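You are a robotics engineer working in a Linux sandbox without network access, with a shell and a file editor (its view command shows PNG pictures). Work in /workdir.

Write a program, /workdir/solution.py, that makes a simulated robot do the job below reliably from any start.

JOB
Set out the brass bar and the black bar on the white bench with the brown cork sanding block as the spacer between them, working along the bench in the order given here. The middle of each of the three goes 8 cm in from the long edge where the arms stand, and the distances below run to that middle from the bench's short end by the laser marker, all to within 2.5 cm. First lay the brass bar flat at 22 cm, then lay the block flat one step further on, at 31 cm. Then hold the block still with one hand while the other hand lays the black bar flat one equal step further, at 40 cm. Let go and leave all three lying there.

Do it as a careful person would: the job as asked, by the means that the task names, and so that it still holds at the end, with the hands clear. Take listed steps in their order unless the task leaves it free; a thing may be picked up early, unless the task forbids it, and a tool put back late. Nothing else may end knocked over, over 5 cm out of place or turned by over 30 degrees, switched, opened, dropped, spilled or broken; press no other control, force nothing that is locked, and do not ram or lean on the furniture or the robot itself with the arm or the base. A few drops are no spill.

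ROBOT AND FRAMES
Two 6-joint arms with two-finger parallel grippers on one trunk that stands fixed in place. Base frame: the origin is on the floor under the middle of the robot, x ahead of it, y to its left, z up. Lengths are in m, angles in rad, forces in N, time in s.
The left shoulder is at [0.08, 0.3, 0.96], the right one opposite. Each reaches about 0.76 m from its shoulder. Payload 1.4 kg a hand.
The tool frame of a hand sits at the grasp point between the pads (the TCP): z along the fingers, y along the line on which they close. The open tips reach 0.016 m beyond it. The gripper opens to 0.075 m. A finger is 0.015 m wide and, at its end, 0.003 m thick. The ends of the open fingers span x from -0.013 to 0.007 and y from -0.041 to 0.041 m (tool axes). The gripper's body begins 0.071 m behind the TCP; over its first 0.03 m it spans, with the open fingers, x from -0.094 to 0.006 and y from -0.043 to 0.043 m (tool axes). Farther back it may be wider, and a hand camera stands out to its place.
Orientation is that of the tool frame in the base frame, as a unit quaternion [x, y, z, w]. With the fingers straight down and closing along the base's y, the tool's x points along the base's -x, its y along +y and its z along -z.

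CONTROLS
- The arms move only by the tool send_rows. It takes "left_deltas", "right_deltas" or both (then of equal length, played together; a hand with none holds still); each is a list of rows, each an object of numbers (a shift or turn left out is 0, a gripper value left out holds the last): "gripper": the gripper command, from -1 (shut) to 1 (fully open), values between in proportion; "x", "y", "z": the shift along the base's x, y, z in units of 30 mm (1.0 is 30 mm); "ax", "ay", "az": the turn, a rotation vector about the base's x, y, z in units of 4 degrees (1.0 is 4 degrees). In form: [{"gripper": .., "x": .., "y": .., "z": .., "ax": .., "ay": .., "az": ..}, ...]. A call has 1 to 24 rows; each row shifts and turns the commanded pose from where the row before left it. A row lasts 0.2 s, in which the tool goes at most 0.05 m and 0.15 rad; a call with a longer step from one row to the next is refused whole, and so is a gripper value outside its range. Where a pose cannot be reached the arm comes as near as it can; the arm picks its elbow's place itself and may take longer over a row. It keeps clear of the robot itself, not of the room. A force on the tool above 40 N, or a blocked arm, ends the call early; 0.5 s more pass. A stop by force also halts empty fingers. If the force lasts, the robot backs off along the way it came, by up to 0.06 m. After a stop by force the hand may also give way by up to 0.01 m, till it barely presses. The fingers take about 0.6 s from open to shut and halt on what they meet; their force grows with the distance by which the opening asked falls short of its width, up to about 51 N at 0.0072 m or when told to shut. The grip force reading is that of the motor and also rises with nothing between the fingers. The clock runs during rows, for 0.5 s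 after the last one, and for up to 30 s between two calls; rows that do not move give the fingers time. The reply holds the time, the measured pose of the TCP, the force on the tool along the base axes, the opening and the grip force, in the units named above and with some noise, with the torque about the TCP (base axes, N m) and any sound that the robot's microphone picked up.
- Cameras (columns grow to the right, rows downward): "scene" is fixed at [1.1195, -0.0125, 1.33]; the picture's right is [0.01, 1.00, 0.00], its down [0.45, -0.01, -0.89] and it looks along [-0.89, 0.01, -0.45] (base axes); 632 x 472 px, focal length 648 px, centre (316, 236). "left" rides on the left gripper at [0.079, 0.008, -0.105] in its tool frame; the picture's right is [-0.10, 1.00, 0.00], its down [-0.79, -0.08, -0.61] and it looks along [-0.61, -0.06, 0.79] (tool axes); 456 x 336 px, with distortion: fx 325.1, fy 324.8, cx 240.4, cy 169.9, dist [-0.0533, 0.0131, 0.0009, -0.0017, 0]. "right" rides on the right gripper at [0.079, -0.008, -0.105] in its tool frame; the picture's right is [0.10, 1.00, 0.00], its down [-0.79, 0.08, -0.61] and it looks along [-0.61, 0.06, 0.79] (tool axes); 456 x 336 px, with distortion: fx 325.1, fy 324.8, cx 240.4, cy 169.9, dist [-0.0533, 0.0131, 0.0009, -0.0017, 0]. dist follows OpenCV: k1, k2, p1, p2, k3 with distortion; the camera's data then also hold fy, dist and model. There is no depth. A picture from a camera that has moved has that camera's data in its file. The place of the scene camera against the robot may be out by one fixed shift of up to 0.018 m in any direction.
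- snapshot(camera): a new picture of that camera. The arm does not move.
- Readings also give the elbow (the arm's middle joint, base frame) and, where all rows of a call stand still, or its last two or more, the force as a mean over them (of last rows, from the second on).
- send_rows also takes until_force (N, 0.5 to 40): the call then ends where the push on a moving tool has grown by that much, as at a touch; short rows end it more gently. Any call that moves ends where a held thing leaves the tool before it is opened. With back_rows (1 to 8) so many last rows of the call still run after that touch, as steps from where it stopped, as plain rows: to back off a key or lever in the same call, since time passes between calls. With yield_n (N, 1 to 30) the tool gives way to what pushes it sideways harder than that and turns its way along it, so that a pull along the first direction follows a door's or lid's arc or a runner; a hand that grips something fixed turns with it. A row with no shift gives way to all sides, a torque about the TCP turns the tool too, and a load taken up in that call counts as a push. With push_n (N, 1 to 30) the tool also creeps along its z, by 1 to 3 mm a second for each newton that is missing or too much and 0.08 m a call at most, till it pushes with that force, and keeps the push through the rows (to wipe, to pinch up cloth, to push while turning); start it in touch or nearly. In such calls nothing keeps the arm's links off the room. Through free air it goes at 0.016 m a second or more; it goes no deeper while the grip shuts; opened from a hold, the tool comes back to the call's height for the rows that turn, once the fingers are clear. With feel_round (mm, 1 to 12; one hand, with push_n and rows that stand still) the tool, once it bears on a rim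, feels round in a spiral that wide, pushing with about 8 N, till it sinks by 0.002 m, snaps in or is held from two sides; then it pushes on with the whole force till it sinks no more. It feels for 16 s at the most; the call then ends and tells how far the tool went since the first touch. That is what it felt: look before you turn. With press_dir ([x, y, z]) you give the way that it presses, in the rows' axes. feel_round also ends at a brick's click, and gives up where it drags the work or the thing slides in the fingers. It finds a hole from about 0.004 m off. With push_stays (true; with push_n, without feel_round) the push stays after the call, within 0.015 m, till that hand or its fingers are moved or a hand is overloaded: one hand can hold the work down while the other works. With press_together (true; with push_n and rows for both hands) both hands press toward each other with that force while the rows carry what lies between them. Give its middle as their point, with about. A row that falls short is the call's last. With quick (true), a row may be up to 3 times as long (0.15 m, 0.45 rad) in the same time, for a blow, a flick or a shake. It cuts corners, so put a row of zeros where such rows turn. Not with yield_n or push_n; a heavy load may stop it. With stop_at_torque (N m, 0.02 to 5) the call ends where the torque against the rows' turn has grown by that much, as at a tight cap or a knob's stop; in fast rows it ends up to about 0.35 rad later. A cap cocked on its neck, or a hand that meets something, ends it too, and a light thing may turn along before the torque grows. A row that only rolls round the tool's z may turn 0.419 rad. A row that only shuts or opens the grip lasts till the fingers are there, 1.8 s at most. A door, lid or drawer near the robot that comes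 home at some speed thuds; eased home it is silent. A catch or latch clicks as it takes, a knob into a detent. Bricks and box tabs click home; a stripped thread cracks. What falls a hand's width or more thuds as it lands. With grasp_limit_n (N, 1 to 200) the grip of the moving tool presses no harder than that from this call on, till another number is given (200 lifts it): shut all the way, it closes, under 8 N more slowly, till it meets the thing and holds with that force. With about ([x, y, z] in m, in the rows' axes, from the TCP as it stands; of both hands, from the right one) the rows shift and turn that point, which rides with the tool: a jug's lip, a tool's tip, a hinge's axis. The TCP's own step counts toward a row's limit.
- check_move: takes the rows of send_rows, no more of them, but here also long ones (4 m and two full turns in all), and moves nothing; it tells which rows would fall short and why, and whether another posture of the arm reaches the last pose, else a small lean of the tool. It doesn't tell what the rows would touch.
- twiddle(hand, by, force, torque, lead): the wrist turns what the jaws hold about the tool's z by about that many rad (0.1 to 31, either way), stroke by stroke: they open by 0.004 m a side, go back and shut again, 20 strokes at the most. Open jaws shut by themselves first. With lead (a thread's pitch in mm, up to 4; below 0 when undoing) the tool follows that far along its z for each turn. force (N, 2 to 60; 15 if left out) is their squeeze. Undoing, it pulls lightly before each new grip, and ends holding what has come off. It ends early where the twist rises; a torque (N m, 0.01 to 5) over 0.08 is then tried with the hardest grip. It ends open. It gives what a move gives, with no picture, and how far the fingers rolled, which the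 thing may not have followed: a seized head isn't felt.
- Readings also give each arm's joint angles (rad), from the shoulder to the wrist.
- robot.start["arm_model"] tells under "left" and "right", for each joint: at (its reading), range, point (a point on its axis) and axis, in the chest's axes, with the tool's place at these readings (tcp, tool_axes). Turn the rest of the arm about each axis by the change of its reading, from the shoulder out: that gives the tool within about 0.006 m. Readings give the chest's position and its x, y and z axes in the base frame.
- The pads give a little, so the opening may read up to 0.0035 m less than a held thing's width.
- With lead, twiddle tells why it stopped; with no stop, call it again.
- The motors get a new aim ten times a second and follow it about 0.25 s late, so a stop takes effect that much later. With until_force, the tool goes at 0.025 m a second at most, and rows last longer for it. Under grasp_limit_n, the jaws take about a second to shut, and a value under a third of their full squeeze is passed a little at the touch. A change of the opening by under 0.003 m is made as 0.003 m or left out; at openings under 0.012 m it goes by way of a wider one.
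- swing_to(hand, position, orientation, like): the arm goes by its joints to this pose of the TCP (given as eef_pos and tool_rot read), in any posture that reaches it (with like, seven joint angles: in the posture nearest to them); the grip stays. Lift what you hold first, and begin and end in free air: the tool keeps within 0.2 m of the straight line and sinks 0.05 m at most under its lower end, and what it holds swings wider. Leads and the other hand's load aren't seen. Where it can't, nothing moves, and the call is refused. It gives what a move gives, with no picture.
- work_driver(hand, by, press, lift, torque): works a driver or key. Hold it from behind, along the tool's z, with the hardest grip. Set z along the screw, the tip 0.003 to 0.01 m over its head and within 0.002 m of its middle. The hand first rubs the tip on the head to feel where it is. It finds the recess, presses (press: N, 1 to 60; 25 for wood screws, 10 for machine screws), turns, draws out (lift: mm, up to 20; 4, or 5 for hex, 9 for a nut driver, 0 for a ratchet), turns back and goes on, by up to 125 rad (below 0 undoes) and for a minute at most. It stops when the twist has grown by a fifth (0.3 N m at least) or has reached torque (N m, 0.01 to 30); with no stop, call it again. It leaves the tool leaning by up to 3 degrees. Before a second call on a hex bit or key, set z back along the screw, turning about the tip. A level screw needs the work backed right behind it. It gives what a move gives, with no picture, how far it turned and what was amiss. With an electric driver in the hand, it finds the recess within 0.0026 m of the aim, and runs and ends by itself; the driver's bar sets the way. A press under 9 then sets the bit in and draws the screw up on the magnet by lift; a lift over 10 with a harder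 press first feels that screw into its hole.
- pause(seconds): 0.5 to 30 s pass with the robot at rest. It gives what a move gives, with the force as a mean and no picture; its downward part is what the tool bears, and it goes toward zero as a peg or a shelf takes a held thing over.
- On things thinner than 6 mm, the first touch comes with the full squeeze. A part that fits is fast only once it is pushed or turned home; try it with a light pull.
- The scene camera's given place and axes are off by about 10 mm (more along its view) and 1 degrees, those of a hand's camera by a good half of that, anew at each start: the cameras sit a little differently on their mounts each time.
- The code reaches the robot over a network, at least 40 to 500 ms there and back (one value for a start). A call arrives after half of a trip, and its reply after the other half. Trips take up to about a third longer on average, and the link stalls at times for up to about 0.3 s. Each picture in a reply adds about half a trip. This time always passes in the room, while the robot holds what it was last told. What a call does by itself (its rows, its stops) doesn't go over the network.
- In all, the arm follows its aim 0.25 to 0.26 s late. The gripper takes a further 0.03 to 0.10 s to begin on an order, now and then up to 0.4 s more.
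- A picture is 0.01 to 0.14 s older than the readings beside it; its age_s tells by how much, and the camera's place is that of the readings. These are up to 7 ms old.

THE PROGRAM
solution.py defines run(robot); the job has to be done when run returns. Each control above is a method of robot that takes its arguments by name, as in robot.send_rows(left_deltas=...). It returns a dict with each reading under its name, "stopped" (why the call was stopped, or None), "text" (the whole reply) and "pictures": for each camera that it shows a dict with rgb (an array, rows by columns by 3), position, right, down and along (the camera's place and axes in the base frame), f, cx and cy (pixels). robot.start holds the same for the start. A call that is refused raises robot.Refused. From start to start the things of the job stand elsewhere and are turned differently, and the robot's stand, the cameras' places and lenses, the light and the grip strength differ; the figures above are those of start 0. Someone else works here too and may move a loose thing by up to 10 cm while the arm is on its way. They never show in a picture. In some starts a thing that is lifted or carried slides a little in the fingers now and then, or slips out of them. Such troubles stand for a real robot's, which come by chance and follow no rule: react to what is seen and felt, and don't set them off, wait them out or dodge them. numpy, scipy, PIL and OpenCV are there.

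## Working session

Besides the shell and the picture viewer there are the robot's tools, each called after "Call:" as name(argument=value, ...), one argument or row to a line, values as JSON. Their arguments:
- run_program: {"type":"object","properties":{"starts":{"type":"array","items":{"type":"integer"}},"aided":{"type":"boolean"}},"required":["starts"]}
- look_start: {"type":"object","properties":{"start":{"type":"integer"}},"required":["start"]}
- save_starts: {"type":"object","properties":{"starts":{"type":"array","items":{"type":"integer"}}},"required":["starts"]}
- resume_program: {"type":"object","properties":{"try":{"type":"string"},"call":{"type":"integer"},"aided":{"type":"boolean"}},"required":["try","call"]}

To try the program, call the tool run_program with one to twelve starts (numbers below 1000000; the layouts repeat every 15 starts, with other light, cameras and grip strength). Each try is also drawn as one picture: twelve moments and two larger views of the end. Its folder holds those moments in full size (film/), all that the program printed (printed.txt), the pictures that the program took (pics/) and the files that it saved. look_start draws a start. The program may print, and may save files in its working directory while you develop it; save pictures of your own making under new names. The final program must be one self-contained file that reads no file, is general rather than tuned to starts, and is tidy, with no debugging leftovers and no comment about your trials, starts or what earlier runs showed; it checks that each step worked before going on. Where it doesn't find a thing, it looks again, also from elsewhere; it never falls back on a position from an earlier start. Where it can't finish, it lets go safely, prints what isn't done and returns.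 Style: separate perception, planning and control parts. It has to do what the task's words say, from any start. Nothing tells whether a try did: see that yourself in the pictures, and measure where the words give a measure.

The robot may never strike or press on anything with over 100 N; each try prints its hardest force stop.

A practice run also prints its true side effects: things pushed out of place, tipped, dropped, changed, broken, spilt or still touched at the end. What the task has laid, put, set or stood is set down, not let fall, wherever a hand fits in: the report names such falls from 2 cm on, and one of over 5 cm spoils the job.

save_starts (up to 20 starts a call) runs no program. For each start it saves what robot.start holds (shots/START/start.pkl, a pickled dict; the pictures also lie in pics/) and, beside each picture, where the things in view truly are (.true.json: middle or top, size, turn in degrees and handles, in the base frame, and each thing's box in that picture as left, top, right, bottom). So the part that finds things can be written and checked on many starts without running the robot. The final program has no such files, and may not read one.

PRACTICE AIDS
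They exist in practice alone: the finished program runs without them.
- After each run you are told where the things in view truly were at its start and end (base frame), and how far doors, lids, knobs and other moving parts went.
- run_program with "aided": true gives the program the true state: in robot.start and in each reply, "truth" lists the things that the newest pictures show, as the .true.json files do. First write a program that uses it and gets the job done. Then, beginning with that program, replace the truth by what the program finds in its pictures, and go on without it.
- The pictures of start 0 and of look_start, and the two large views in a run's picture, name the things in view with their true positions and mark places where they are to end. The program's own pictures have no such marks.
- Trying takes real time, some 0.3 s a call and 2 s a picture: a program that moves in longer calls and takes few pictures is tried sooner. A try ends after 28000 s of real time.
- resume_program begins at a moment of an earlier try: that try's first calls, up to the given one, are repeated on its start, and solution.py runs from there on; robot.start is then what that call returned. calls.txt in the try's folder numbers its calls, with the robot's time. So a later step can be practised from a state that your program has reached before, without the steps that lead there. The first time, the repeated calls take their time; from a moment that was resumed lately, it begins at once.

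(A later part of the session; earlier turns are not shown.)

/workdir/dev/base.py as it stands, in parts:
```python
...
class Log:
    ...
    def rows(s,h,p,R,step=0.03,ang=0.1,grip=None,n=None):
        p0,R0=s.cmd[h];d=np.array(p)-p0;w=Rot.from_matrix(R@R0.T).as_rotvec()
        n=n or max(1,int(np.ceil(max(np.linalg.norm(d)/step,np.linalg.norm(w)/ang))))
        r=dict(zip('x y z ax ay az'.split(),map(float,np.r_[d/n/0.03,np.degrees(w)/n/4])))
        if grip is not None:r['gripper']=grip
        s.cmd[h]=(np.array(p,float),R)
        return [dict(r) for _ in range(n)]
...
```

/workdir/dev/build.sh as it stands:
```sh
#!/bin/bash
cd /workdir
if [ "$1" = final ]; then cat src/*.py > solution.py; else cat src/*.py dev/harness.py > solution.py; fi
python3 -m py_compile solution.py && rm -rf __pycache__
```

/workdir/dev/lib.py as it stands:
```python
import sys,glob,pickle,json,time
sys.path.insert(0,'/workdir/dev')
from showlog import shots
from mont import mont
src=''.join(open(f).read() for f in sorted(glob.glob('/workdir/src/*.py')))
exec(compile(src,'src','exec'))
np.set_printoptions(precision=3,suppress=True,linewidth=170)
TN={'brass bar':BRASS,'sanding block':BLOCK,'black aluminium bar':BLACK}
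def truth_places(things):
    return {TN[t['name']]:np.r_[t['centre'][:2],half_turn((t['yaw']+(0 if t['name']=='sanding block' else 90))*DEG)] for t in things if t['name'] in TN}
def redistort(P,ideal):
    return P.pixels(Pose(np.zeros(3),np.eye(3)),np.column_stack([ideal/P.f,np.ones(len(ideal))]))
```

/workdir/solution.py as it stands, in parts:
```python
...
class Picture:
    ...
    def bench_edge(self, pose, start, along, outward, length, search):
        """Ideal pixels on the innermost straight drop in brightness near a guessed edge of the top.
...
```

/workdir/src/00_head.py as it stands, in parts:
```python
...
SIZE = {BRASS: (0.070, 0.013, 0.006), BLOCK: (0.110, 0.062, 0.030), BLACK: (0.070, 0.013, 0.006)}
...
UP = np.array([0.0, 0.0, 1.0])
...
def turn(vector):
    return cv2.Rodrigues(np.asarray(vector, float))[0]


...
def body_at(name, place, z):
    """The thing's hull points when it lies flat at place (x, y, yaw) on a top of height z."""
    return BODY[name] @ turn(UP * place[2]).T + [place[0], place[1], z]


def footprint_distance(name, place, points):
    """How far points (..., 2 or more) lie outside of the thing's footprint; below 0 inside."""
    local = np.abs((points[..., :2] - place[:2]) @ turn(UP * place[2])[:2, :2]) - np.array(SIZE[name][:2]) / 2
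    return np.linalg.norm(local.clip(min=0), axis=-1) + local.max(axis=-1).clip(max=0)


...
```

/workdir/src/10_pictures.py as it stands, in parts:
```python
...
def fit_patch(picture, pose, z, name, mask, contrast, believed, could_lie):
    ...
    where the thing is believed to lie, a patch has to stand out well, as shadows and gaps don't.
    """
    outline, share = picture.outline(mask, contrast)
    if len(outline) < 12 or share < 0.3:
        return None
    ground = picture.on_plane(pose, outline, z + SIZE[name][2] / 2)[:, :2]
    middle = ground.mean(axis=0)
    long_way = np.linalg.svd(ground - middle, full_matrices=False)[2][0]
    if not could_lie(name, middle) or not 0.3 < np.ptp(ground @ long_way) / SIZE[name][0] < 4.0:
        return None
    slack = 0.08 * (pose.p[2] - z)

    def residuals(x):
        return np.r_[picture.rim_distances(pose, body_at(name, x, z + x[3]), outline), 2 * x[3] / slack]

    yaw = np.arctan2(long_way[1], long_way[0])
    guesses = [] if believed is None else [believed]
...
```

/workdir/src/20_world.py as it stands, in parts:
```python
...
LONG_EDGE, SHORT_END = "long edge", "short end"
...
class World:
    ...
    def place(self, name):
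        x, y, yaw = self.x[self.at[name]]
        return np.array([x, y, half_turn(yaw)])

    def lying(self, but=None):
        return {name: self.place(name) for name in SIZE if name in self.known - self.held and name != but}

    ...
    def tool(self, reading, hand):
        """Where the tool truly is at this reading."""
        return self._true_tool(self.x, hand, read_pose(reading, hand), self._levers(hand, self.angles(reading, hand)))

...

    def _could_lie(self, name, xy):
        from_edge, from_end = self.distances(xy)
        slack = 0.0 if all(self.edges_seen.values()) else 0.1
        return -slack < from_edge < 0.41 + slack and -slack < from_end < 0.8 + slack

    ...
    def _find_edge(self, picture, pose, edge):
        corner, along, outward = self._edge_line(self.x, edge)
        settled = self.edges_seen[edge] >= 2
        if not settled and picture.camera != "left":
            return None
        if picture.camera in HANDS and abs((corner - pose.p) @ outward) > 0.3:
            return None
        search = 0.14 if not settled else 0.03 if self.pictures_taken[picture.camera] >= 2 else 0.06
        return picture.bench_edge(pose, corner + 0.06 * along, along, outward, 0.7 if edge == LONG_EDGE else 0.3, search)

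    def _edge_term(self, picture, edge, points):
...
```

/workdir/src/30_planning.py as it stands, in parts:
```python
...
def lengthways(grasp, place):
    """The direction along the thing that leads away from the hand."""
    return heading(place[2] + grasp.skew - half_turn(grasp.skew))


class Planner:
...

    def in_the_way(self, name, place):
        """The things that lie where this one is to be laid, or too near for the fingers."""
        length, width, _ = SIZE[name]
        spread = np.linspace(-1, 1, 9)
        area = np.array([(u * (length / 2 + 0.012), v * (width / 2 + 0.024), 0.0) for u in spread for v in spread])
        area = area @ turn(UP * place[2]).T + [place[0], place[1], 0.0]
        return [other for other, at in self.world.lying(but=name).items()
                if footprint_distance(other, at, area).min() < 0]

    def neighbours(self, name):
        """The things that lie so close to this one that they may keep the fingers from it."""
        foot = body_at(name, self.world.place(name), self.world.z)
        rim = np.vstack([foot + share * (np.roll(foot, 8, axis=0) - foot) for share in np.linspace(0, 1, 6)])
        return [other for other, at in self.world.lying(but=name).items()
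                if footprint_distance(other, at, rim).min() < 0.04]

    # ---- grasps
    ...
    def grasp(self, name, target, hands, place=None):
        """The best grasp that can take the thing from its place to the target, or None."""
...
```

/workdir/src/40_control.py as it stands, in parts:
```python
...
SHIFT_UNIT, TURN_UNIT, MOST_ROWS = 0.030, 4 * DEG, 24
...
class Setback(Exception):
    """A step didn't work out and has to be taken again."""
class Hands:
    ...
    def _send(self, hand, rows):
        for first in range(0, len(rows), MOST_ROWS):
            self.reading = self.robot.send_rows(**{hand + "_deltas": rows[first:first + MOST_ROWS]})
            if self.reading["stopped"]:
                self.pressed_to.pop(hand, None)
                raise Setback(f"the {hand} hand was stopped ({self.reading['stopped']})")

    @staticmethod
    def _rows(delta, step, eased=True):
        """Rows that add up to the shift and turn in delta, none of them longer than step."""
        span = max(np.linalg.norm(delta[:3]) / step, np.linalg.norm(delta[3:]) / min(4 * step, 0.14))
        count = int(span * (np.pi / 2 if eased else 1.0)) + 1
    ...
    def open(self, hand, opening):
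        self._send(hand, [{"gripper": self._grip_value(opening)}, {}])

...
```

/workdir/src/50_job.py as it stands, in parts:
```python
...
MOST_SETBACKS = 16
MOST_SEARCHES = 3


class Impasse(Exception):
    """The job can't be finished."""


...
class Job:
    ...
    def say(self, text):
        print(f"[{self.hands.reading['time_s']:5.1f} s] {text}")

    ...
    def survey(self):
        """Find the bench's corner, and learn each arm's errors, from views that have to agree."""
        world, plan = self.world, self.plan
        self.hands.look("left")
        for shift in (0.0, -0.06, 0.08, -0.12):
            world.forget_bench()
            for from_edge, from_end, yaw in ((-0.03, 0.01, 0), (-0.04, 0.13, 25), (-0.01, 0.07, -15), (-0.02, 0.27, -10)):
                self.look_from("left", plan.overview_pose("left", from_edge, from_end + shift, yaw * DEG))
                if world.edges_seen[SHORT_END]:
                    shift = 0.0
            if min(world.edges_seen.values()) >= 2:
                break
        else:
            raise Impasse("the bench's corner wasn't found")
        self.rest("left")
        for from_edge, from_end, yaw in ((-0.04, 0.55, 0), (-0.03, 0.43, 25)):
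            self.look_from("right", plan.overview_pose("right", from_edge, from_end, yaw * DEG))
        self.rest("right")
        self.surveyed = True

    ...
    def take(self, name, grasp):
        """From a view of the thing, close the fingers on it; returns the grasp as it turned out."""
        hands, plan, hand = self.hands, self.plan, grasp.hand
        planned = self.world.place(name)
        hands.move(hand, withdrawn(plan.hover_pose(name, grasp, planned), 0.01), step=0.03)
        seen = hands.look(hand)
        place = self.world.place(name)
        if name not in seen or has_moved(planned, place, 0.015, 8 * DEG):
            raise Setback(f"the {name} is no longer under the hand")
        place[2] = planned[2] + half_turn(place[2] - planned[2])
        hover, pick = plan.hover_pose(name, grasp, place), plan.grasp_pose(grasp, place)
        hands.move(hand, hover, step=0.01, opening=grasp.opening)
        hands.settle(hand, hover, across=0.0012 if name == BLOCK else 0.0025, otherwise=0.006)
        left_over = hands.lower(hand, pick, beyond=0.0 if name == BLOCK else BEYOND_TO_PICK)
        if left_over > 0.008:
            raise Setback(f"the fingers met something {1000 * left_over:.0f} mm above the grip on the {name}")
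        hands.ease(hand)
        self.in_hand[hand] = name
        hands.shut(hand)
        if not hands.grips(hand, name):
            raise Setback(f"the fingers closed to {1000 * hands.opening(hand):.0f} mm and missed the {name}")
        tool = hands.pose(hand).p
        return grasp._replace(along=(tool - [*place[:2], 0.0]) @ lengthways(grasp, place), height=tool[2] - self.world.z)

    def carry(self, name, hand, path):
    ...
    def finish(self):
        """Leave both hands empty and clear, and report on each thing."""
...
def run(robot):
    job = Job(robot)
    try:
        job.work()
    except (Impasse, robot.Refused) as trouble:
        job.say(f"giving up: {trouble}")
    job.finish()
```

```bash
cd /workdir; cp -r src dev/src_v3; awk 'length>120{print FILENAME":"FNR": "length}' src/*.py; python3 -m pyflakes --version; python3 -m flake8 --version; python3 -m pycodestyle --version; cat dev/t14.py; cat dev/t12.py
```

```text
src/20_world.py:247: 121
src/50_job.py:67: 122
src/50_job.py:158: 121
import sys
__name__='x'
exec(open('dev/t12.py').read())
from scipy.spatial import cKDTree
L=pickle.load(open('runs/006_start1/log.pkl','rb'))
for s in range(15):
    (xe,ye),tp,T=layout(s)
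    W=World(L[0][2]);W.x[:]=0;W.x[W.at['bench']]=[xe,ye,0,0.875];P=Planner(W)
    for n in tp: W.x[W.at[n]]=tp[n];W.known.add(n)
    out=[]
    for n in ORDER:
        t0=time.process_time()
        g=P.grasp(n,W.goal(n),hands_for(n) if n!=BLACK else ['right'])
        dt=time.process_time()-t0
        if g is None: out.append(n[:5]+' NONE');
        else:
            v=P.view_pose(g.hand,n,W.place(n),g.lean)
            path=P.carry_path(n,g,P.grasp_pose(g,W.place(n)),P.laying_pose(g,W.goal(n)))
            out.append('%s %s l%.0f a%.0f o%.0f s%.0f b%.2f v%s p%d/%.0f %.1fs'%(n[:5],g.hand[0],g.lean/DEG,g.along*1000,g.opening*1000,g.skew/DEG,W.bend(g.hand,P.hover_pose(n,g,W.place(n))),'-' if v is None else '%.0f'%(np.arccos(-v.R[2,2])/DEG),len(path),1000*(path[0].p[2]-0.875-g.height),dt))
        W.x[W.at[n]]=W.goal(n)
    h=P.holding_grasp()
    hp=P.hand_at('left',P.grasp_pose(h,W.goal(BLOCK)),0.062)
    lay=P.swayed(P.laying_pose(g,W.goal(BLACK)),'right',12*DEG)
    gap=min(cKDTree(hp).query(P.hand_at('right',raised(lay,dz),0.028))[0].min() for dz in (0,0.01,0.02))
    print(s,' | '.join(out),'| hold l%.0f a%.0f gap %.0f'%(h.lean/DEG,h.along*1000,gap*1000))
exec(open('dev/lib.py').read())
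import glob
def layout(s):
    T=json.load(open(glob.glob(f'shots/{s}/pics/*scene.true.json')[0]))
    T=T if isinstance(T,list) else T.get('things',T)
    br=[t for t in T if 'brush' in t['name']]
    return (br[0]['centre'][0]-0.292,br[0]['centre'][1]+0.61) if br else (0,0),truth_places(T),T
if __name__=='__main__':
  for s in range(20):
    (xe,ye),tp,T=layout(s)
    print(s,round(xe,3),round(ye,3),{k[:5]:(round(v[0],3),round(v[1],3),round(v[2]/DEG),'|',round(v[0]-xe,3),round(ye-v[1],3)) for k,v in tp.items()})
  for t in T: print(t)
python3.13: No module named pyflakes
python3.13: No module named flake8
python3.13: No module named pycodestyle
```

```bash
cd /workdir; python3 - <<'E'
import re
def sub(f,a,b):
    s=open(f).read(); assert s.count(a)==1,(f,a,s.count(a)); open(f,'w').write(s.replace(a,b))
sub('src/00_head.py','''def footprint_distance(name, place, points):''','''def footprint(name, place, margins=(0.0, 0.0)):
    """A grid of points (x, y) all over the thing's footprint, made longer and wider by the margins."""
    grid = np.array(list(itertools.product(np.linspace(-1, 1, 9), repeat=2)))
    return grid * (np.array(SIZE[name][:2]) / 2 + margins) @ turn(UP * place[2])[:2, :2].T + place[:2]


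def footprint_distance(name, place, points):''')
sub('src/30_planning.py','''    def in_the_way(self, name, place):
        """The things that lie where this one is to be laid, or too near for the fingers."""
        length, width, _ = SIZE[name]
        spread = np.linspace(-1, 1, 9)
        area = np.array([(u * (length / 2 + 0.012), v * (width / 2 + 0.024), 0.0) for u in spread for v in spread])
        area = area @ turn(UP * place[2]).T + [place[0], place[1], 0.0]
        return [other for other, at in self.world.lying(but=name).items()
                if footprint_distance(other, at, area).min() < 0]

    def neighbours(self, name):
        """The things that lie so close to this one that they may keep the fingers from it."""
        foot = body_at(name, self.world.place(name), self.world.z)
        rim = np.vstack([foot + share * (np.roll(foot, 8, axis=0) - foot) for share in np.linspace(0, 1, 6)])
        return [other for other, at in self.world.lying(but=name).items()
                if footprint_distance(other, at, rim).min() < 0.04]
''','''    def _others_near(self, name, area, distance):
        return [other for other, at in self.world.lying(but=name).items()
                if footprint_distance(other, at, area).min() < distance]

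    def in_the_way(self, name, place):
        """The things that lie where this one is to be laid, or too near for the fingers."""
        return self._others_near(name, footprint(name, place, margins=(0.012, 0.024)), 0.0)

    def neighbours(self, name):
        """The things that lie so close to this one that they may keep the fingers from it."""
        return self._others_near(name, footprint(name, self.world.place(name)), 0.04)
''')
sub('src/20_world.py','''        return picture.bench_edge(pose, corner + 0.06 * along, along, outward, 0.7 if edge == LONG_EDGE else 0.3, search)
''','''        length = 0.7 if edge == LONG_EDGE else 0.3
        return picture.bench_edge(pose, corner + 0.06 * along, along, outward, length, search)
''')
sub('src/50_job.py','''            for from_edge, from_end, yaw in ((-0.03, 0.01, 0), (-0.04, 0.13, 25), (-0.01, 0.07, -15), (-0.02, 0.27, -10)):
''','''            for from_edge, from_end, yaw in SURVEY_VIEWS["left"]:
''')
sub('src/50_job.py','''        for from_edge, from_end, yaw in ((-0.04, 0.55, 0), (-0.03, 0.43, 25)):
''','''        for from_edge, from_end, yaw in SURVEY_VIEWS["right"]:
''')
sub('src/50_job.py','''MOST_SEARCHES = 3
''','''MOST_SEARCHES = 3

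# Views of the bench's edges: the hand's distances from the long edge and the short end, and its yaw in degrees.
SURVEY_VIEWS = {"left": ((-0.03, 0.01, 0), (-0.04, 0.13, 25), (-0.01, 0.07, -15), (-0.02, 0.27, -10)),
                "right": ((-0.04, 0.55, 0), (-0.03, 0.43, 25))}
''')
sub('src/50_job.py','''        return grasp._replace(along=(tool - [*place[:2], 0.0]) @ lengthways(grasp, place), height=tool[2] - self.world.z)
''','''        along = (tool[:2] - place[:2]) @ lengthways(grasp, place)[:2]
        return grasp._replace(along=along, height=tool[2] - self.world.z)
''')
sub('src/40_control.py','''            self.reading = self.robot.send_rows(**{hand + "_deltas": rows[first:first + MOST_ROWS]})
            if self.reading["stopped"]:
                self.pressed_to.pop(hand, None)
                raise Setback(f"the {hand} hand was stopped ({self.reading['stopped']})")
''','''            try:
                self.reading = self.robot.send_rows(**{hand + "_deltas": rows[first:first + MOST_ROWS]})
                trouble = self.reading["stopped"]
            except self.robot.Refused as refusal:
                trouble = f"refused: {refusal}"
            if trouble:
                self.pressed_to.pop(hand, None)
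                raise Setback(f"the {hand} hand was stopped ({trouble})")
''')
sub('src/50_job.py','''        job.say(f"giving up: {trouble}")
    job.finish()
''','''        job.say(f"giving up: {trouble}")
    finally:
        job.finish()
''')
E
dev/build.sh final; awk 'length>120{print FILENAME":"FNR": "length}' solution.py
cat > dev/unused.py <<'E'
import ast,re,collections
s=open('solution.py').read();t=ast.parse(s)
defs=set()
for n in ast.walk(t):
    if isinstance(n,(ast.FunctionDef,ast.ClassDef)):defs.add(n.name)
    if isinstance(n,ast.Name) and isinstance(n.ctx,ast.Store):defs.add(n.id)
    if isinstance(n,ast.Attribute) and isinstance(n.ctx,ast.Store):defs.add(n.attr)
loads=collections.Counter()
for n in ast.walk(t):
    if isinstance(n,ast.Name) and isinstance(n.ctx,ast.Load):loads[n.id]+=1
    if isinstance(n,ast.Attribute) and isinstance(n.ctx,ast.Load):loads[n.attr]+=1
print([d for d in defs if not loads[d]])
for f in ast.walk(t):
    if isinstance(f,ast.FunctionDef):
        st={n.id for n in ast.walk(f) if isinstance(n,ast.Name) and isinstance(n.ctx,ast.Store)}|{a.arg for a in f.args.args}
        ld={n.id for n in ast.walk(f) if isinstance(n,ast.Name) and isinstance(n.ctx,ast.Load)}
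        u=st-ld-{'_','self'}
        if u:print(f.name,u)
E
python3 dev/unused.py; export OMP_NUM_THREADS=1 OPENBLAS_NUM_THREADS=1; python3 dev/t14.py
```

```text
['__init__', 'run', '_', '__doc__']
_could_lie {'name'}
0 brass l l30 a-5 o40 s0 b1.56 v30 p3/22 0.0s | cork  l l35 a0 o75 s0 b0.99 v35 p3/22 0.0s | black r l45 a-22 o40 s0 b1.78 v42 p2/22 0.0s | hold l31 a40 gap 21
1 brass l l30 a-5 o40 s0 b1.34 v30 p3/22 0.0s | cork  l l35 a0 o75 s0 b1.07 v35 p3/22 0.0s | black r l45 a-22 o40 s0 b1.66 v42 p2/22 0.0s | hold l22 a40 gap 30
2 brass l l30 a-5 o40 s0 b1.55 v30 p2/22 0.0s | cork  l l35 a0 o75 s0 b1.10 v35 p3/22 0.0s | black r l45 a-22 o40 s0 b1.85 v42 p2/22 0.0s | hold l22 a40 gap 30
3 brass l l30 a-5 o40 s0 b1.49 v30 p3/22 0.0s | cork  l l35 a0 o75 s0 b1.06 v35 p3/22 0.1s | black r l45 a-22 o40 s0 b1.78 v42 p2/22 0.0s | hold l13 a40 gap 38
4 brass l l30 a-5 o40 s0 b1.52 v30 p3/22 0.0s | cork  l l30 a0 o75 s0 b1.04 v30 p3/22 0.0s | black r l45 a-22 o40 s0 b1.65 v42 p2/22 0.0s | hold l13 a40 gap 38
5 brass l l30 a-5 o40 s0 b1.37 v30 p2/22 0.0s | cork  l l45 a0 o75 s0 b1.03 v42 p3/22 0.3s | black r l45 a-22 o40 s0 b1.72 v42 p2/22 0.0s | hold l31 a40 gap 21
6 brass l l30 a-5 o40 s0 b1.51 v30 p2/22 0.0s | cork  l l30 a0 o75 s0 b1.02 v30 p3/22 0.0s | black r l45 a-22 o40 s0 b2.02 v42 p2/22 0.0s | hold l10 a40 gap 40
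7 brass l l30 a-5 o40 s0 b1.39 v30 p3/22 0.0s | cork  l l35 a0 o75 s0 b1.13 v35 p3/22 0.0s | black r l45 a-22 o40 s0 b2.00 v42 p2/22 0.0s | hold l22 a40 gap 30
8 brass l l30 a-5 o40 s0 b1.64 v30 p3/22 0.0s | cork  l l30 a0 o75 s0 b1.12 v30 p3/22 0.0s | black r l45 a-22 o40 s0 b2.03 v42 p2/22 0.0s | hold l22 a40 gap 30
9 brass l l30 a-5 o40 s0 b1.55 v30 p3/22 0.0s | cork  l l30 a0 o75 s0 b1.12 v30 p3/22 0.0s | black r l45 a-22 o40 s0 b1.85 v42 p2/22 0.0s | hold l10 a40 gap 40
10 brass l l30 a-5 o40 s0 b1.64 v30 p2/22 0.0s | cork  l l35 a0 o75 s0 b1.10 v35 p3/22 0.1s | black r l45 a-22 o40 s0 b1.87 v42 p2/22 0.0s | hold l13 a40 gap 38
11 brass l l30 a-5 o40 s0 b1.55 v30 p3/22 0.0s | cork  l l30 a0 o75 s0 b0.94 v30 p3/22 0.0s | black r l45 a-22 o40 s0 b1.94 v42 p2/22 0.0s | hold l25 a40 gap 27
12 brass l l30 a-5 o40 s0 b1.21 v30 p3/22 0.0s | cork  l l40 a0 o75 s0 b0.96 v40 p3/22 0.1s | black r l45 a-22 o40 s0 b1.59 v42 p2/22 0.0s | hold l25 a40 gap 27
13 brass l l30 a-25 o40 s0 b2.15 v30 p2/43 0.1s | cork  l l30 a0 o75 s0 b1.71 v30 p2/22 0.0s | black r l45 a-22 o40 s0 b2.28 v42 p2/22 0.0s | hold l10 a40 gap 40
14 brass l l30 a-5 o40 s0 b1.23 v30 p2/22 0.0s | cork  l l45 a0 o75 s0 b1.04 v42 p2/22 0.3s | black r l45 a-22 o40 s0 b1.43 v42 p2/22 0.0s | hold l22 a40 gap 30
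```

```bash
cd /workdir; sed -i 's/def _could_lie(self, name, xy):/def _could_lie(self, xy):/' src/20_world.py; sed -i 's/not could_lie(name, middle)/not could_lie(middle)/' src/10_pictures.py; grep -n could_lie src/*.py; dev/build.sh final; python3 dev/unused.py; tail -12 solution.py
```

```text
src/10_pictures.py:220:def fit_patch(picture, pose, z, name, mask, contrast, believed, could_lie):
src/10_pictures.py:232:    if not could_lie(middle) or not 0.3 < np.ptp(ground @ long_way) / SIZE[name][0] < 4.0:
src/10_pictures.py:258:def sight_things(picture, pose, z, believed, could_lie):
src/10_pictures.py:262:        sighting = name in found and fit_patch(picture, pose, z, name, mask, contrast, believed[name], could_lie)
src/20_world.py:186:        sightings = sight_things(picture, view(self.x), self.z, believed, self._could_lie)
src/20_world.py:205:    def _could_lie(self, xy):
['__init__', 'run', '_', '__doc__']
        for name in ORDER:
            self.say(f"done: the {name} lies {self.where(name)}" if name in self.laid else f"NOT DONE: the {name}")


def run(robot):
    job = Job(robot)
    try:
        job.work()
    except (Impasse, robot.Refused) as trouble:
        job.say(f"giving up: {trouble}")
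    finally:
        job.finish()
```

Call:
run_program(
  starts=[210,211,212,213,214,215,216,217,218,219,220,221],
)

```text
start 210: the program ran to its end; ended at 159 s after 124 calls; force stops 0; side effects: none; picture: runs/016_start210/film.png
truly, at the start (base frame, m): brass bar middle [0.509, 0.174, 0.878], turned -90.0 degrees; sanding block middle [0.577, 0.1, 0.89], turned 0.0 degrees; black aluminium bar middle [0.542, -0.143, 0.878], turned -90.0 degrees; bench brush middle [0.642, -0.32, 0.914], turned -87.0 degrees; sponge middle [0.73, -0.22, 0.891]
truly, at the end (base frame, m): brass bar middle [0.433, 0.066, 0.878], turned -89.0 degrees; white bench top top [0.7, -0.34, 0.875], turned -90.0 degrees; sanding block middle [0.429, -0.02, 0.89], turned 0.0 degrees; black aluminium bar middle [0.436, -0.107, 0.878], turned -89.0 degrees; bench brush middle [0.642, -0.32, 0.914], turned -87.0 degrees; sponge middle [0.73, -0.22, 0.891]
[ 28.5 s] the brass bar is no longer under the hand
[ 35.6 s] looking for the brass bar
[ 67.3 s] the brass bar lies 22.2 cm from the end and 8.5 cm from the edge
[101.3 s] the cork block lies 30.8 cm from the end and 7.8 cm from the edge
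[134.8 s] holding the block
[156.4 s] the black bar lies 39.4 cm from the end and 8.6 cm from the edge
[159.1 s] done: the brass bar lies 22.2 cm from the end and 8.4 cm from the edge
[159.1 s] done: the cork block lies 30.9 cm from the end and 7.9 cm from the edge
[159.1 s] done: the black bar lies 39.5 cm from the end and 8.6 cm from the edge

start 211: the program ran to its end; ended at 141 s after 113 calls; force stops 0; side effects: none; picture: runs/016_start211/film.png
truly, at the start (base frame, m): brass bar middle [0.562, 0.239, 0.878], turned -90.0 degrees; sanding block middle [0.578, 0.126, 0.89], turned 0.0 degrees; black aluminium bar middle [0.531, -0.077, 0.878], turned -90.0 degrees; bench brush middle [0.642, -0.27, 0.914], turned -87.0 degrees; sponge middle [0.73, -0.17, 0.891]
truly, at the end (base frame, m): brass bar middle [0.427, 0.121, 0.878], turned -91.0 degrees; sanding block middle [0.429, 0.034, 0.89], turned 0.0 degrees; black aluminium bar middle [0.433, -0.055, 0.878], turned -89.0 degrees; bench brush middle [0.642, -0.27, 0.914], turned -87.0 degrees
[ 51.3 s] the brass bar lies 22.0 cm from the end and 7.9 cm from the edge
[ 82.9 s] the cork block lies 30.6 cm from the end and 8.0 cm from the edge
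[115.4 s] holding the block
[137.3 s] the black bar lies 39.4 cm from the end and 8.4 cm from the edge
[140.5 s] done: the brass bar lies 21.8 cm from the end and 7.8 cm from the edge
[140.5 s] done: the cork block lies 30.5 cm from the end and 8.0 cm from the edge
[140.5 s] done: the black bar lies 39.5 cm from the end and 8.4 cm from the edge

start 212: the program ran to its end; ended at 153 s after 118 calls; force stops 0; side effects: none; picture: runs/016_start212/film.png
truly, at the start (base frame, m): brass bar middle [0.525, 0.226, 0.878], turned -90.0 degrees; sanding block middle [0.573, 0.122, 0.89], turned 0.0 degrees; black aluminium bar middle [0.504, -0.105, 0.878], turned -90.0 degrees; bench brush middle [0.642, -0.27, 0.914], turned -87.0 degrees
truly, at the end (base frame, m): brass bar middle [0.43, 0.119, 0.878], turned -91.0 degrees; sanding block middle [0.428, 0.034, 0.89], turned 1.0 degrees; black aluminium bar middle [0.437, -0.054, 0.878], turned -89.0 degrees; bench brush middle [0.642, -0.27, 0.914], turned -87.0 degrees
[ 51.8 s] the brass bar lies 22.1 cm from the end and 8.1 cm from the edge
[ 83.2 s] the cork block lies 30.6 cm from the end and 8.0 cm from the edge
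[120.5 s] holding the block
[144.1 s] the black bar lies 39.4 cm from the end and 8.7 cm from the edge
[152.8 s] done: the brass bar lies 22.0 cm from the end and 8.0 cm from the edge
[152.8 s] done: the cork block lies 30.6 cm from the end and 7.8 cm from the edge
[152.8 s] done: the black bar lies 39.4 cm from the end and 8.7 cm from the edge

start 213: the program ran to its end; ended at 172 s after 124 calls; force stops 0; side effects: none; picture: runs/016_start213/film.png
truly, at the start (base frame, m): brass bar middle [0.541, 0.266, 0.878], turned -90.0 degrees; sanding block middle [0.6, 0.189, 0.89], turned 0.0 degrees; black aluminium bar middle [0.561, -0.189, 0.878], turned -90.0 degrees; bench brush middle [0.642, -0.22, 0.914], turned -87.0 degrees; index card middle [0.68, -0.46, 0.876], turned -88.0 degrees
truly, at the end (base frame, m): brass bar middle [0.427, 0.172, 0.878], turned -90.0 degrees; white bench top top [0.7, -0.24, 0.875], turned -90.0 degrees; sanding block middle [0.428, 0.084, 0.89], turned 0.0 degrees; black aluminium bar middle [0.432, -0.006, 0.878], turned -90.0 degrees; bench brush middle [0.642, -0.22, 0.914], turned -87.0 degrees; index card middle [0.68, -0.46, 0.876], turned -88.0 degrees
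truly, parts that move: parts scale tare button slides from 0 (shut) to 2 (open) mm: -0 at the start, -0 to -0 on the way, -0 at the end
[ 58.0 s] the brass bar lies 21.8 cm from the end and 7.9 cm from the edge
[ 93.1 s] the cork block lies 30.8 cm from the end and 7.9 cm from the edge
[135.2 s] holding the block
[159.2 s] the black bar lies 39.6 cm from the end and 8.2 cm from the edge
[171.4 s] done: the brass bar lies 21.7 cm from the end and 7.8 cm from the edge
[171.4 s] done: the cork block lies 30.7 cm from the end and 7.8 cm from the edge
[171.4 s] done: the black bar lies 39.7 cm from the end and 8.2 cm from the edge

start 214: the program ran to its end; ended at 523 s after 459 calls; force stops 0; side effects: none; picture: runs/016_start214/film.png
truly, at the start (base frame, m): brass bar middle [0.536, 0.267, 0.878], turned -90.0 degrees; sanding block middle [0.573, 0.167, 0.89], turned 0.0 degrees; black aluminium bar middle [0.523, -0.063, 0.878], turned -90.0 degrees; bench brush middle [0.642, -0.22, 0.914], turned -87.0 degrees
truly, at the end (base frame, m): brass bar middle [0.542, 0.227, 0.878], turned -102.0 degrees; sanding block middle [0.593, 0.176, 0.89], turned -10.0 degrees; black aluminium bar middle [0.523, -0.063, 0.878], turned -90.0 degrees; bench brush middle [0.642, -0.22, 0.914], turned -87.0 degrees
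truly, parts that move: parts scale tare button slides from 0 (shut) to 2 (open) mm: -0 at the start, -0 to -0 on the way, -0 at the end
[ 43.1 s] the left hand was stopped (stopped in row 5 (left hand): the held thing left the tool; the commanded pose is now the measured one)
[ 57.9 s] the fingers met something 24 mm above the grip on the brass bar
[ 68.8 s] looking for the brass bar
[213.6 s] the brass bar wasn't found
[220.6 s] looking for the brass bar
[369.5 s] the brass bar wasn't found
[376.3 s] looking for the brass bar
[523.2 s] giving up: the brass bar wasn't found
[523.2 s] NOT DONE: the brass bar
[523.2 s] NOT DONE: the cork block
[523.2 s] NOT DONE: the black bar

start 215: the program ran to its end; ended at 173 s after 143 calls; force stops 0; side effects: none; picture: runs/016_start215/film.png
truly, at the start (base frame, m): brass bar middle [0.557, 0.241, 0.878], turned -90.0 degrees; sanding block middle [0.631, 0.126, 0.89], turned 0.0 degrees; black aluminium bar middle [0.557, -0.145, 0.878], turned -90.0 degrees; bench brush middle [0.692, -0.27, 0.914], turned -87.0 degrees
truly, at the end (base frame, m): brass bar middle [0.478, 0.119, 0.878], turned -90.0 degrees; white bench top top [0.75, -0.29, 0.875], turned -90.0 degrees; sanding block middle [0.479, 0.03, 0.89], turned 0.0 degrees; black aluminium bar middle [0.484, -0.055, 0.878], turned -89.0 degrees; bench brush middle [0.692, -0.27, 0.914], turned -87.0 degrees
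[ 28.4 s] the brass bar is no longer under the hand
[ 46.6 s] the fingers closed to 0 mm and missed the brass bar
[ 82.5 s] the brass bar lies 21.9 cm from the end and 7.9 cm from the edge
[115.1 s] the cork block lies 30.7 cm from the end and 7.7 cm from the edge
[146.2 s] holding the block
[169.4 s] the black bar lies 39.3 cm from the end and 8.3 cm from the edge
[172.7 s] done: the brass bar lies 21.8 cm from the end and 7.9 cm from the edge
[172.7 s] done: the cork block lies 30.8 cm from the end and 7.8 cm from the edge
[172.7 s] done: the black bar lies 39.3 cm from the end and 8.3 cm from the edge

start 216: the program ran to its end; ended at 147 s after 116 calls; force stops 0; side effects: none; picture: runs/016_start216/film.png
truly, at the start (base frame, m): brass bar middle [0.532, 0.225, 0.878], turned -90.0 degrees; sanding block middle [0.557, 0.117, 0.89], turned 0.0 degrees; black aluminium bar middle [0.514, -0.213, 0.878], turned -90.0 degrees; bench brush middle [0.592, -0.27, 0.914], turned -87.0 degrees; index card middle [0.63, -0.51, 0.876], turned -88.0 degrees
truly, at the end (base frame, m): brass bar middle [0.379, 0.121, 0.878], turned -90.0 degrees; white bench top top [0.65, -0.29, 0.875], turned -90.0 degrees; sanding block middle [0.378, 0.03, 0.89], turned 0.0 degrees; black aluminium bar middle [0.381, -0.057, 0.878], turned -89.0 degrees; bench brush middle [0.592, -0.27, 0.914], turned -87.0 degrees; sponge middle [0.68, -0.17, 0.891]
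[ 50.4 s] the brass bar lies 21.9 cm from the end and 8.1 cm from the edge
[ 81.3 s] the cork block lies 31.0 cm from the end and 7.8 cm from the edge
[118.1 s] holding the block
[138.3 s] the black bar lies 39.6 cm from the end and 8.2 cm from the edge
[146.6 s] done: the brass bar lies 21.9 cm from the end and 8.0 cm from the edge
[146.6 s] done: the cork block lies 31.0 cm from the end and 7.8 cm from the edge
[146.6 s] done: the black bar lies 39.7 cm from the end and 8.2 cm from the edge

start 217: the program ran to its end; ended at 184 s after 130 calls; force stops 0; side effects: none; picture: runs/016_start217/film.png
truly, at the start (base frame, m): brass bar middle [0.553, 0.237, 0.878], turned -90.0 degrees; sanding block middle [0.576, 0.14, 0.89], turned 0.0 degrees; black aluminium bar middle [0.531, -0.288, 0.878], turned -90.0 degrees; bench brush middle [0.642, -0.27, 0.914], turned -87.0 degrees; sponge middle [0.73, -0.17, 0.891]
truly, at the end (base frame, m): brass bar middle [0.432, 0.113, 0.878], turned -90.0 degrees; sanding block middle [0.429, 0.027, 0.89], turned 0.0 degrees; black aluminium bar middle [0.434, -0.063, 0.878], turned -89.0 degrees; bench brush middle [0.642, -0.27, 0.914], turned -87.0 degrees
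[ 58.2 s] the brass bar lies 22.4 cm from the end and 8.3 cm from the edge
[ 68.1 s] the cork block is no longer under the hand
[102.0 s] the cork block lies 31.0 cm from the end and 7.9 cm from the edge
[147.6 s] holding the block
[171.7 s] the black bar lies 39.9 cm from the end and 8.4 cm from the edge
[183.7 s] done: the brass bar lies 22.3 cm from the end and 8.3 cm from the edge
[183.7 s] done: the cork block lies 31.0 cm from the end and 7.9 cm from the edge
[183.7 s] done: the black bar lies 40.0 cm from the end and 8.4 cm from the edge

start 218: the program ran to its end; ended at 166 s after 136 calls; force stops 0; side effects: none; picture: runs/016_start218/film.png
truly, at the start (base frame, m): brass bar middle [0.506, 0.217, 0.878], turned -90.0 degrees; sanding block middle [0.555, 0.144, 0.89], turned 0.0 degrees; black aluminium bar middle [0.522, -0.274, 0.878], turned -90.0 degrees; bench brush middle [0.642, -0.27, 0.914], turned -87.0 degrees; sponge middle [0.73, -0.17, 0.891]
truly, at the end (base frame, m): brass bar middle [0.432, 0.117, 0.878], turned -90.0 degrees; white bench top top [0.7, -0.29, 0.875], turned -90.0 degrees; sanding block middle [0.428, 0.031, 0.89], turned 0.0 degrees; black aluminium bar middle [0.437, -0.06, 0.878], turned -89.0 degrees; bench brush middle [0.642, -0.27, 0.914], turned -87.0 degrees
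truly, parts that move: parts scale tare button slides from 0 (shut) to 2 (open) mm: -0 at the start, -0 to -0 on the way, -0 at the end
[ 42.2 s] the left hand was stopped (stopped in row 6 (left hand): the held thing left the tool; the commanded pose is now the measured one)
[ 74.3 s] the brass bar lies 22.1 cm from the end and 8.4 cm from the edge
[108.3 s] the cork block lies 30.8 cm from the end and 7.8 cm from the edge
[140.5 s] holding the block
[163.1 s] the black bar lies 39.8 cm from the end and 8.8 cm from the edge
[166.2 s] done: the brass bar lies 22.1 cm from the end and 8.3 cm from the edge
[166.2 s] done: the cork block lies 30.8 cm from the end and 7.9 cm from the edge
[166.2 s] done: the black bar lies 39.9 cm from the end and 8.7 cm from the edge

start 219: the program ran to its end; ended at 165 s after 127 calls; force stops 0; side effects: none; picture: runs/016_start219/film.png
truly, at the start (base frame, m): brass bar middle [0.524, 0.22, 0.878], turned -90.0 degrees; sanding block middle [0.552, 0.137, 0.89], turned 0.0 degrees; black aluminium bar middle [0.508, -0.111, 0.878], turned -90.0 degrees; bench brush middle [0.592, -0.27, 0.914], turned -87.0 degrees; index card middle [0.63, -0.51, 0.876], turned -88.0 degrees
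truly, at the end (base frame, m): brass bar middle [0.377, 0.116, 0.878], turned -90.0 degrees; sanding block middle [0.375, 0.035, 0.89], turned 0.0 degrees; black aluminium bar middle [0.384, -0.057, 0.878], turned -90.0 degrees; bench brush middle [0.592, -0.27, 0.914], turned -87.0 degrees; index card middle [0.63, -0.51, 0.876], turned -88.0 degrees; sponge middle [0.68, -0.17, 0.891]
[ 25.4 s] the brass bar is no longer under the hand
[ 59.2 s] the brass bar lies 22.4 cm from the end and 7.9 cm from the edge
[ 92.3 s] the cork block lies 30.9 cm from the end and 7.6 cm from the edge
[131.6 s] holding the block
[154.2 s] the black bar lies 40.0 cm from the end and 8.5 cm from the edge
[165.2 s] done: the brass bar lies 22.5 cm from the end and 7.7 cm from the edge
[165.2 s] done: the cork block lies 30.9 cm from the end and 7.6 cm from the edge
[165.2 s] done: the black bar lies 39.9 cm from the end and 8.4 cm from the edge

start 220: the program ran to its end; ended at 181 s after 132 calls; force stops 0; side effects: none; picture: runs/016_start220/film.png
truly, at the start (base frame, m): brass bar middle [0.516, 0.292, 0.878], turned -90.0 degrees; sanding block middle [0.594, 0.184, 0.89], turned 0.0 degrees; black aluminium bar middle [0.541, -0.186, 0.878], turned -90.0 degrees; bench brush middle [0.642, -0.22, 0.914], turned -87.0 degrees
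truly, at the end (base frame, m): brass bar middle [0.429, 0.171, 0.878], turned -90.0 degrees; sanding block middle [0.428, 0.083, 0.89], turned 0.0 degrees; black aluminium bar middle [0.435, 0.0, 0.878], turned -89.0 degrees; bench brush middle [0.642, -0.22, 0.914], turned -87.0 degrees; index card middle [0.68, -0.46, 0.876], turned -88.0 degrees
[ 32.5 s] the brass bar is no longer under the hand
[ 67.2 s] the brass bar lies 22.0 cm from the end and 8.1 cm from the edge
[106.7 s] the cork block lies 30.9 cm from the end and 7.8 cm from the edge
[146.3 s] holding the block
[171.3 s] the black bar lies 39.2 cm from the end and 8.5 cm from the edge
[180.6 s] done: the brass bar lies 22.0 cm from the end and 8.0 cm from the edge
[180.6 s] done: the cork block lies 30.9 cm from the end and 7.8 cm from the edge
[180.6 s] done: the black bar lies 39.3 cm from the end and 8.5 cm from the edge

start 221: the program ran to its end; ended at 201 s after 120 calls; force stops 0; side effects: none; picture: runs/016_start221/film.png
truly, at the start (base frame, m): brass bar middle [0.531, 0.296, 0.878], turned -90.0 degrees; sanding block middle [0.589, 0.186, 0.89], turned 0.0 degrees; black aluminium bar middle [0.533, -0.214, 0.878], turned -90.0 degrees; bench brush middle [0.692, -0.22, 0.914], turned -87.0 degrees
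truly, at the end (base frame, m): brass bar middle [0.482, 0.17, 0.878], turned -90.0 degrees; white bench top top [0.75, -0.24, 0.875], turned -90.0 degrees; sanding block middle [0.478, 0.082, 0.89], turned 0.0 degrees; black aluminium bar middle [0.484, -0.004, 0.878], turned -89.0 degrees; bench brush middle [0.692, -0.22, 0.914], turned -87.0 degrees
truly, parts that move: parts scale tare button slides from 0 (shut) to 2 (open) mm: -0 at the start, -0 to -0 on the way, -0 at the end
[ 72.8 s] the brass bar lies 22.0 cm from the end and 8.4 cm from the edge
[116.8 s] the cork block lies 30.9 cm from the end and 7.9 cm from the edge
[159.6 s] holding the block
[186.5 s] the black bar lies 39.4 cm from the end and 8.4 cm from the edge
[200.3 s] done: the brass bar lies 22.0 cm from the end and 8.3 cm from the edge
[200.3 s] done: the cork block lies 30.9 cm from the end and 7.9 cm from the edge
[200.3 s] done: the black bar lies 39.4 cm from the end and 8.4 cm from the edge
```

View /workdir/runs/016_start214/film.png

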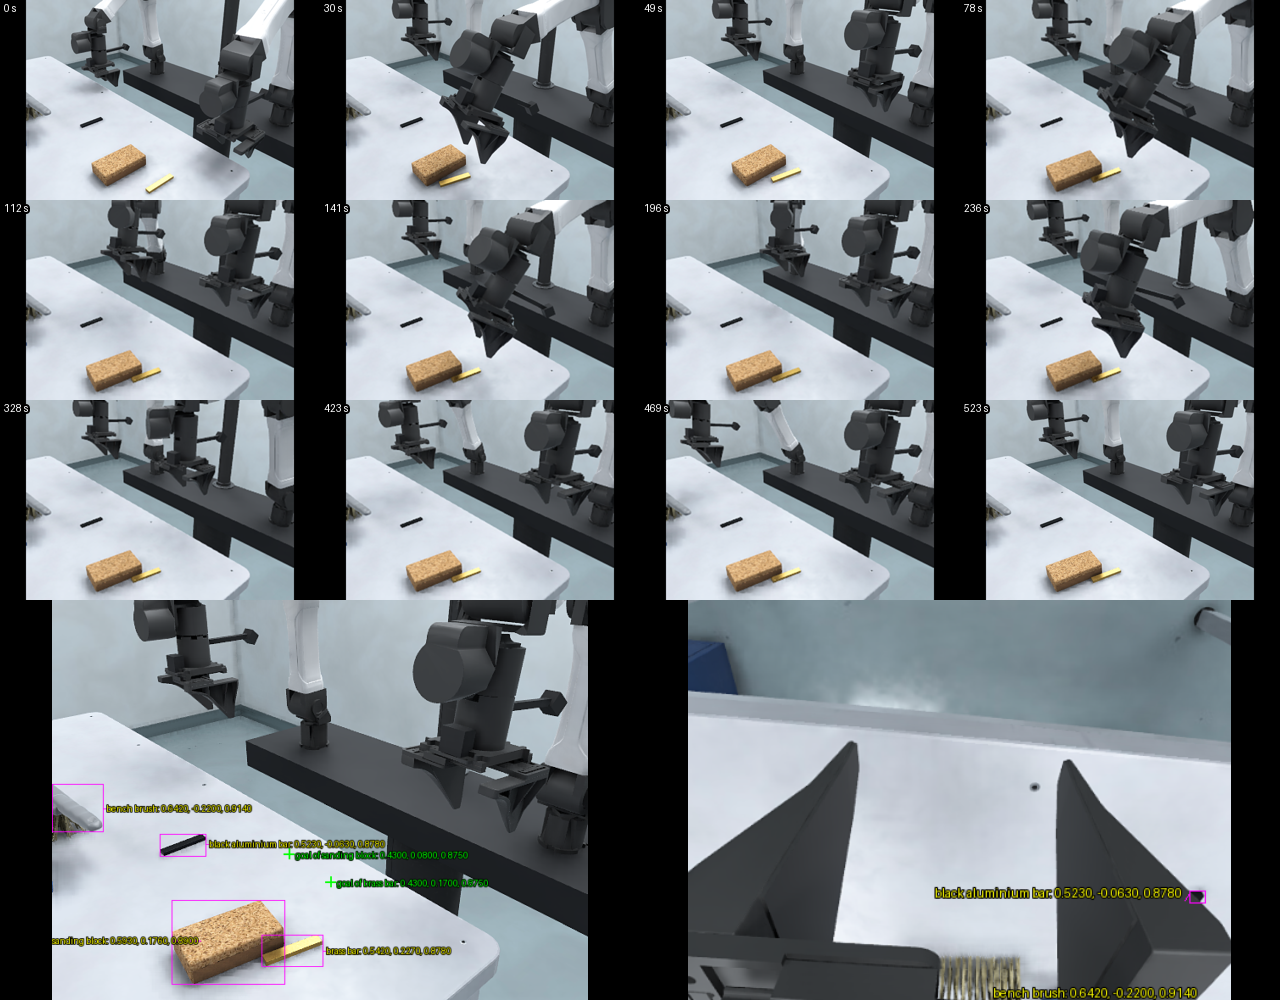

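```bash
cd /workdir; ls runs/016_start214/pics | head -60 | tr '\n' ' '; sed -n 20,75p runs/016_start214/calls.txt | cut -c1-250
```

```text
000_left.json 000_left.png 000_right.json 000_right.png 000_scene.json 000_scene.png 006_left.json 006_left.png 008_left.json 008_left.png 010_left.json 010_left.png 013_left.json 013_left.png 015_left.json 015_left.png 019_right.json 019_right.png 022_right.json 022_right.png 024_scene.json 024_scene.png 026_left.json 026_left.png 028_left.json 028_left.png 029_scene.json 029_scene.png 031_left.json 031_left.png 048_scene.json 048_scene.png 050_left.json 050_left.png 051_scene.json 051_scene.png 053_left.json 053_left.png 060_scene.json 060_scene.png 062_left.json 062_left.png 064_left.json 064_left.png 067_left.json 067_left.png 069_scene.json 069_scene.png 071_left.json 071_left.png 073_left.json 073_left.png 076_left.json 076_left.png 078_left.json 078_left.png 080_left.json 080_left.png 083_left.json 083_left.png 20 25.0 s snapshot
21 27.6 s send_rows
22 27.7 s snapshot
23 29.4 s send_rows
24 29.5 s snapshot
25 30.0 s snapshot
26 31.6 s send_rows
27 31.7 s snapshot
28 33.0 s send_rows
29 34.6 s send_rows
30 35.4 s send_rows
31 36.5 s send_rows
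32 37.7 s send_rows
33 38.9 s send_rows
34 40.3 s send_rows
35 41.1 s send_rows
36 43.1 s send_rows
37 44.3 s send_rows
38 45.5 s send_rows
39 46.3 s send_rows
40 48.5 s send_rows
41 48.6 s snapshot
42 51.8 s send_rows
43 51.9 s snapshot
44 52.3 s snapshot
45 54.0 s send_rows
46 54.1 s snapshot
47 55.3 s send_rows
48 57.1 s send_rows
49 57.9 s send_rows
50 59.7 s send_rows
51 62.4 s send_rows
52 62.5 s snapshot
53 65.7 s send_rows
54 65.8 s snapshot
55 67.2 s send_rows
56 67.3 s snapshot
57 68.8 s send_rows
58 68.9 s snapshot
59 71.6 s send_rows
60 71.7 s snapshot
61 74.5 s send_rows
62 74.6 s snapshot
63 76.2 s send_rows
64 76.2 s snapshot
65 77.7 s send_rows
66 77.8 s snapshot
67 80.3 s send_rows
68 80.5 s snapshot
69 82.6 s send_rows
70 82.7 s snapshot
71 84.4 s send_rows
72 84.5 s snapshot
73 86.0 s send_rows
74 86.1 s snapshot
75 88.6 s send_rows
```

```bash
cd /workdir; dev/build.sh; cat dev/t16.py; cat dev/lib.py; cat dev/t8.py
```

```text
exec(open('dev/lib.py').read())
run,want=sys.argv[1],[int(a) for a in sys.argv[2].split(',')]
ims=[]
for i,c,p,l,t in shots(run):
    if i in want:
        P=Picture(c,p)
        im=p['rgb'][:,:,::-1].copy();ov=im.copy()
        for name,mask,con in P.patches():
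            o,share=P.outline(mask,con)
            r,cc=np.nonzero(mask)
            print(i,name,mask.sum(),round(cc.mean()),round(r.mean()),len(o),round(share,2))
            col={BRASS:(0,255,255),BLOCK:(0,0,255),BLACK:(255,0,0)}[name]
            cv2.drawContours(ov,cv2.findContours(mask.astype(np.uint8),cv2.RETR_LIST,cv2.CHAIN_APPROX_NONE)[0],-1,col,1)
            if len(o):
                for u,v in redistort(P,o): cv2.circle(ov,(int(round(u)),int(round(v))),1,(0,255,0),-1)
        ims+=[im,ov]
cv2.imwrite('dev/v.png',mont(ims,2,float(sys.argv[3]) if len(sys.argv)>3 else 1.5))
import sys,glob,pickle,json,time
sys.path.insert(0,'/workdir/dev')
from showlog import shots
from mont import mont
src=''.join(open(f).read() for f in sorted(glob.glob('/workdir/src/*.py')))
exec(compile(src,'src','exec'))
np.set_printoptions(precision=3,suppress=True,linewidth=170)
TN={'brass bar':BRASS,'sanding block':BLOCK,'black aluminium bar':BLACK}
def truth_places(things):
    return {TN[t['name']]:np.r_[t['centre'][:2],half_turn((t['yaw']+(0 if t['name']=='sanding block' else 90))*DEG)] for t in things if t['name'] in TN}
def redistort(P,ideal):
    return P.pixels(Pose(np.zeros(3),np.eye(3)),np.column_stack([ideal/P.f,np.ones(len(ideal))]))
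exec(open('dev/lib.py').read())
for run in sys.argv[1:]:
    L=pickle.load(open(f'runs/{run}/log.pkl','rb'));W=World(L[0][2])
    sh=shots(run)
    for i,c,p,l,t in sh:
        P=Picture(c,p);t0=time.time()
        if i==0 and c!='scene':W._absorb_fingertips(P,l[c+'_gripper_width']);continue
        seen=W.absorb(P,l);T=truth_places(t)
        print(i,c,f'{time.time()-t0:.2f}',W.x[W.at['bench']]*[1,1,57.3,1],list(W.edges_seen.values()),' | '.join(f"{n[:5]} {((W.place(n)-T[n])*[1000,1000,57.3]).round() if n in T else 'NT'} {int(seen[n])}" for n in seen),list(W.hints));W.hints={}
```

Call:
run_program(
  starts=[214,215],
  aided=true,
)

```text
start 214: the program ran to its end; ended at 331 s after 249 calls; force stops 0; side effects: none; picture: runs/017_start214/film.png
truly, at the start (base frame, m): brass bar middle [0.536, 0.267, 0.878], turned -90.0 degrees; sanding block middle [0.573, 0.167, 0.89], turned 0.0 degrees; black aluminium bar middle [0.523, -0.063, 0.878], turned -90.0 degrees; bench brush middle [0.642, -0.22, 0.914], turned -87.0 degrees
truly, at the end (base frame, m): brass bar middle [0.576, 0.213, 0.878], turned -107.0 degrees; sanding block middle [0.573, 0.166, 0.89], turned -1.0 degrees; black aluminium bar middle [0.523, -0.063, 0.878], turned -90.0 degrees; bench brush middle [0.642, -0.22, 0.914], turned -87.0 degrees
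truly, parts that move: parts scale tare button slides from 0 (shut) to 2 (open) mm: -0 at the start, -0 to -0 on the way, -0 at the end
[ 29.8 s] the brass bar is no longer under the hand
[ 37.4 s] looking for the brass bar
[132.5 s] the brass bar wasn't found
[136.0 s] looking for the brass bar
[233.6 s] the brass bar wasn't found
[237.5 s] looking for the brass bar
[330.8 s] giving up: the brass bar wasn't found
[330.8 s] NOT DONE: the brass bar
[330.8 s] NOT DONE: the cork block
[330.8 s] NOT DONE: the black bar

start 215: the program ran to its end; ended at 184 s after 151 calls; force stops 0; side effects: none; picture: runs/017_start215/film.png
truly, at the start (base frame, m): brass bar middle [0.557, 0.241, 0.878], turned -90.0 degrees; sanding block middle [0.631, 0.126, 0.89], turned 0.0 degrees; black aluminium bar middle [0.557, -0.145, 0.878], turned -90.0 degrees; bench brush middle [0.692, -0.27, 0.914], turned -87.0 degrees
truly, at the end (base frame, m): brass bar middle [0.482, 0.119, 0.878], turned -90.0 degrees; white bench top top [0.75, -0.29, 0.875], turned -90.0 degrees; sanding block middle [0.481, 0.031, 0.89], turned 1.0 degrees; black aluminium bar middle [0.483, -0.055, 0.878], turned -90.0 degrees; bench brush middle [0.692, -0.27, 0.914], turned -87.0 degrees
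[ 39.8 s] the left hand was stopped (stopped in row 12 (left hand): the held thing left the tool; the commanded pose is now the measured one)
[ 58.5 s] the left hand was stopped (stopped in row 2 (left hand): the held thing left the tool; the commanded pose is now the measured one)
[ 93.0 s] the brass bar lies 21.9 cm from the end and 8.3 cm from the edge
[125.6 s] the cork block lies 30.8 cm from the end and 8.1 cm from the edge
[157.8 s] holding the block
[180.1 s] the black bar lies 39.4 cm from the end and 8.4 cm from the edge
[183.4 s] done: the brass bar lies 21.9 cm from the end and 8.3 cm from the edge
[183.4 s] done: the cork block lies 30.9 cm from the end and 8.1 cm from the edge
[183.4 s] done: the black bar lies 39.4 cm from the end and 8.3 cm from the edge
```

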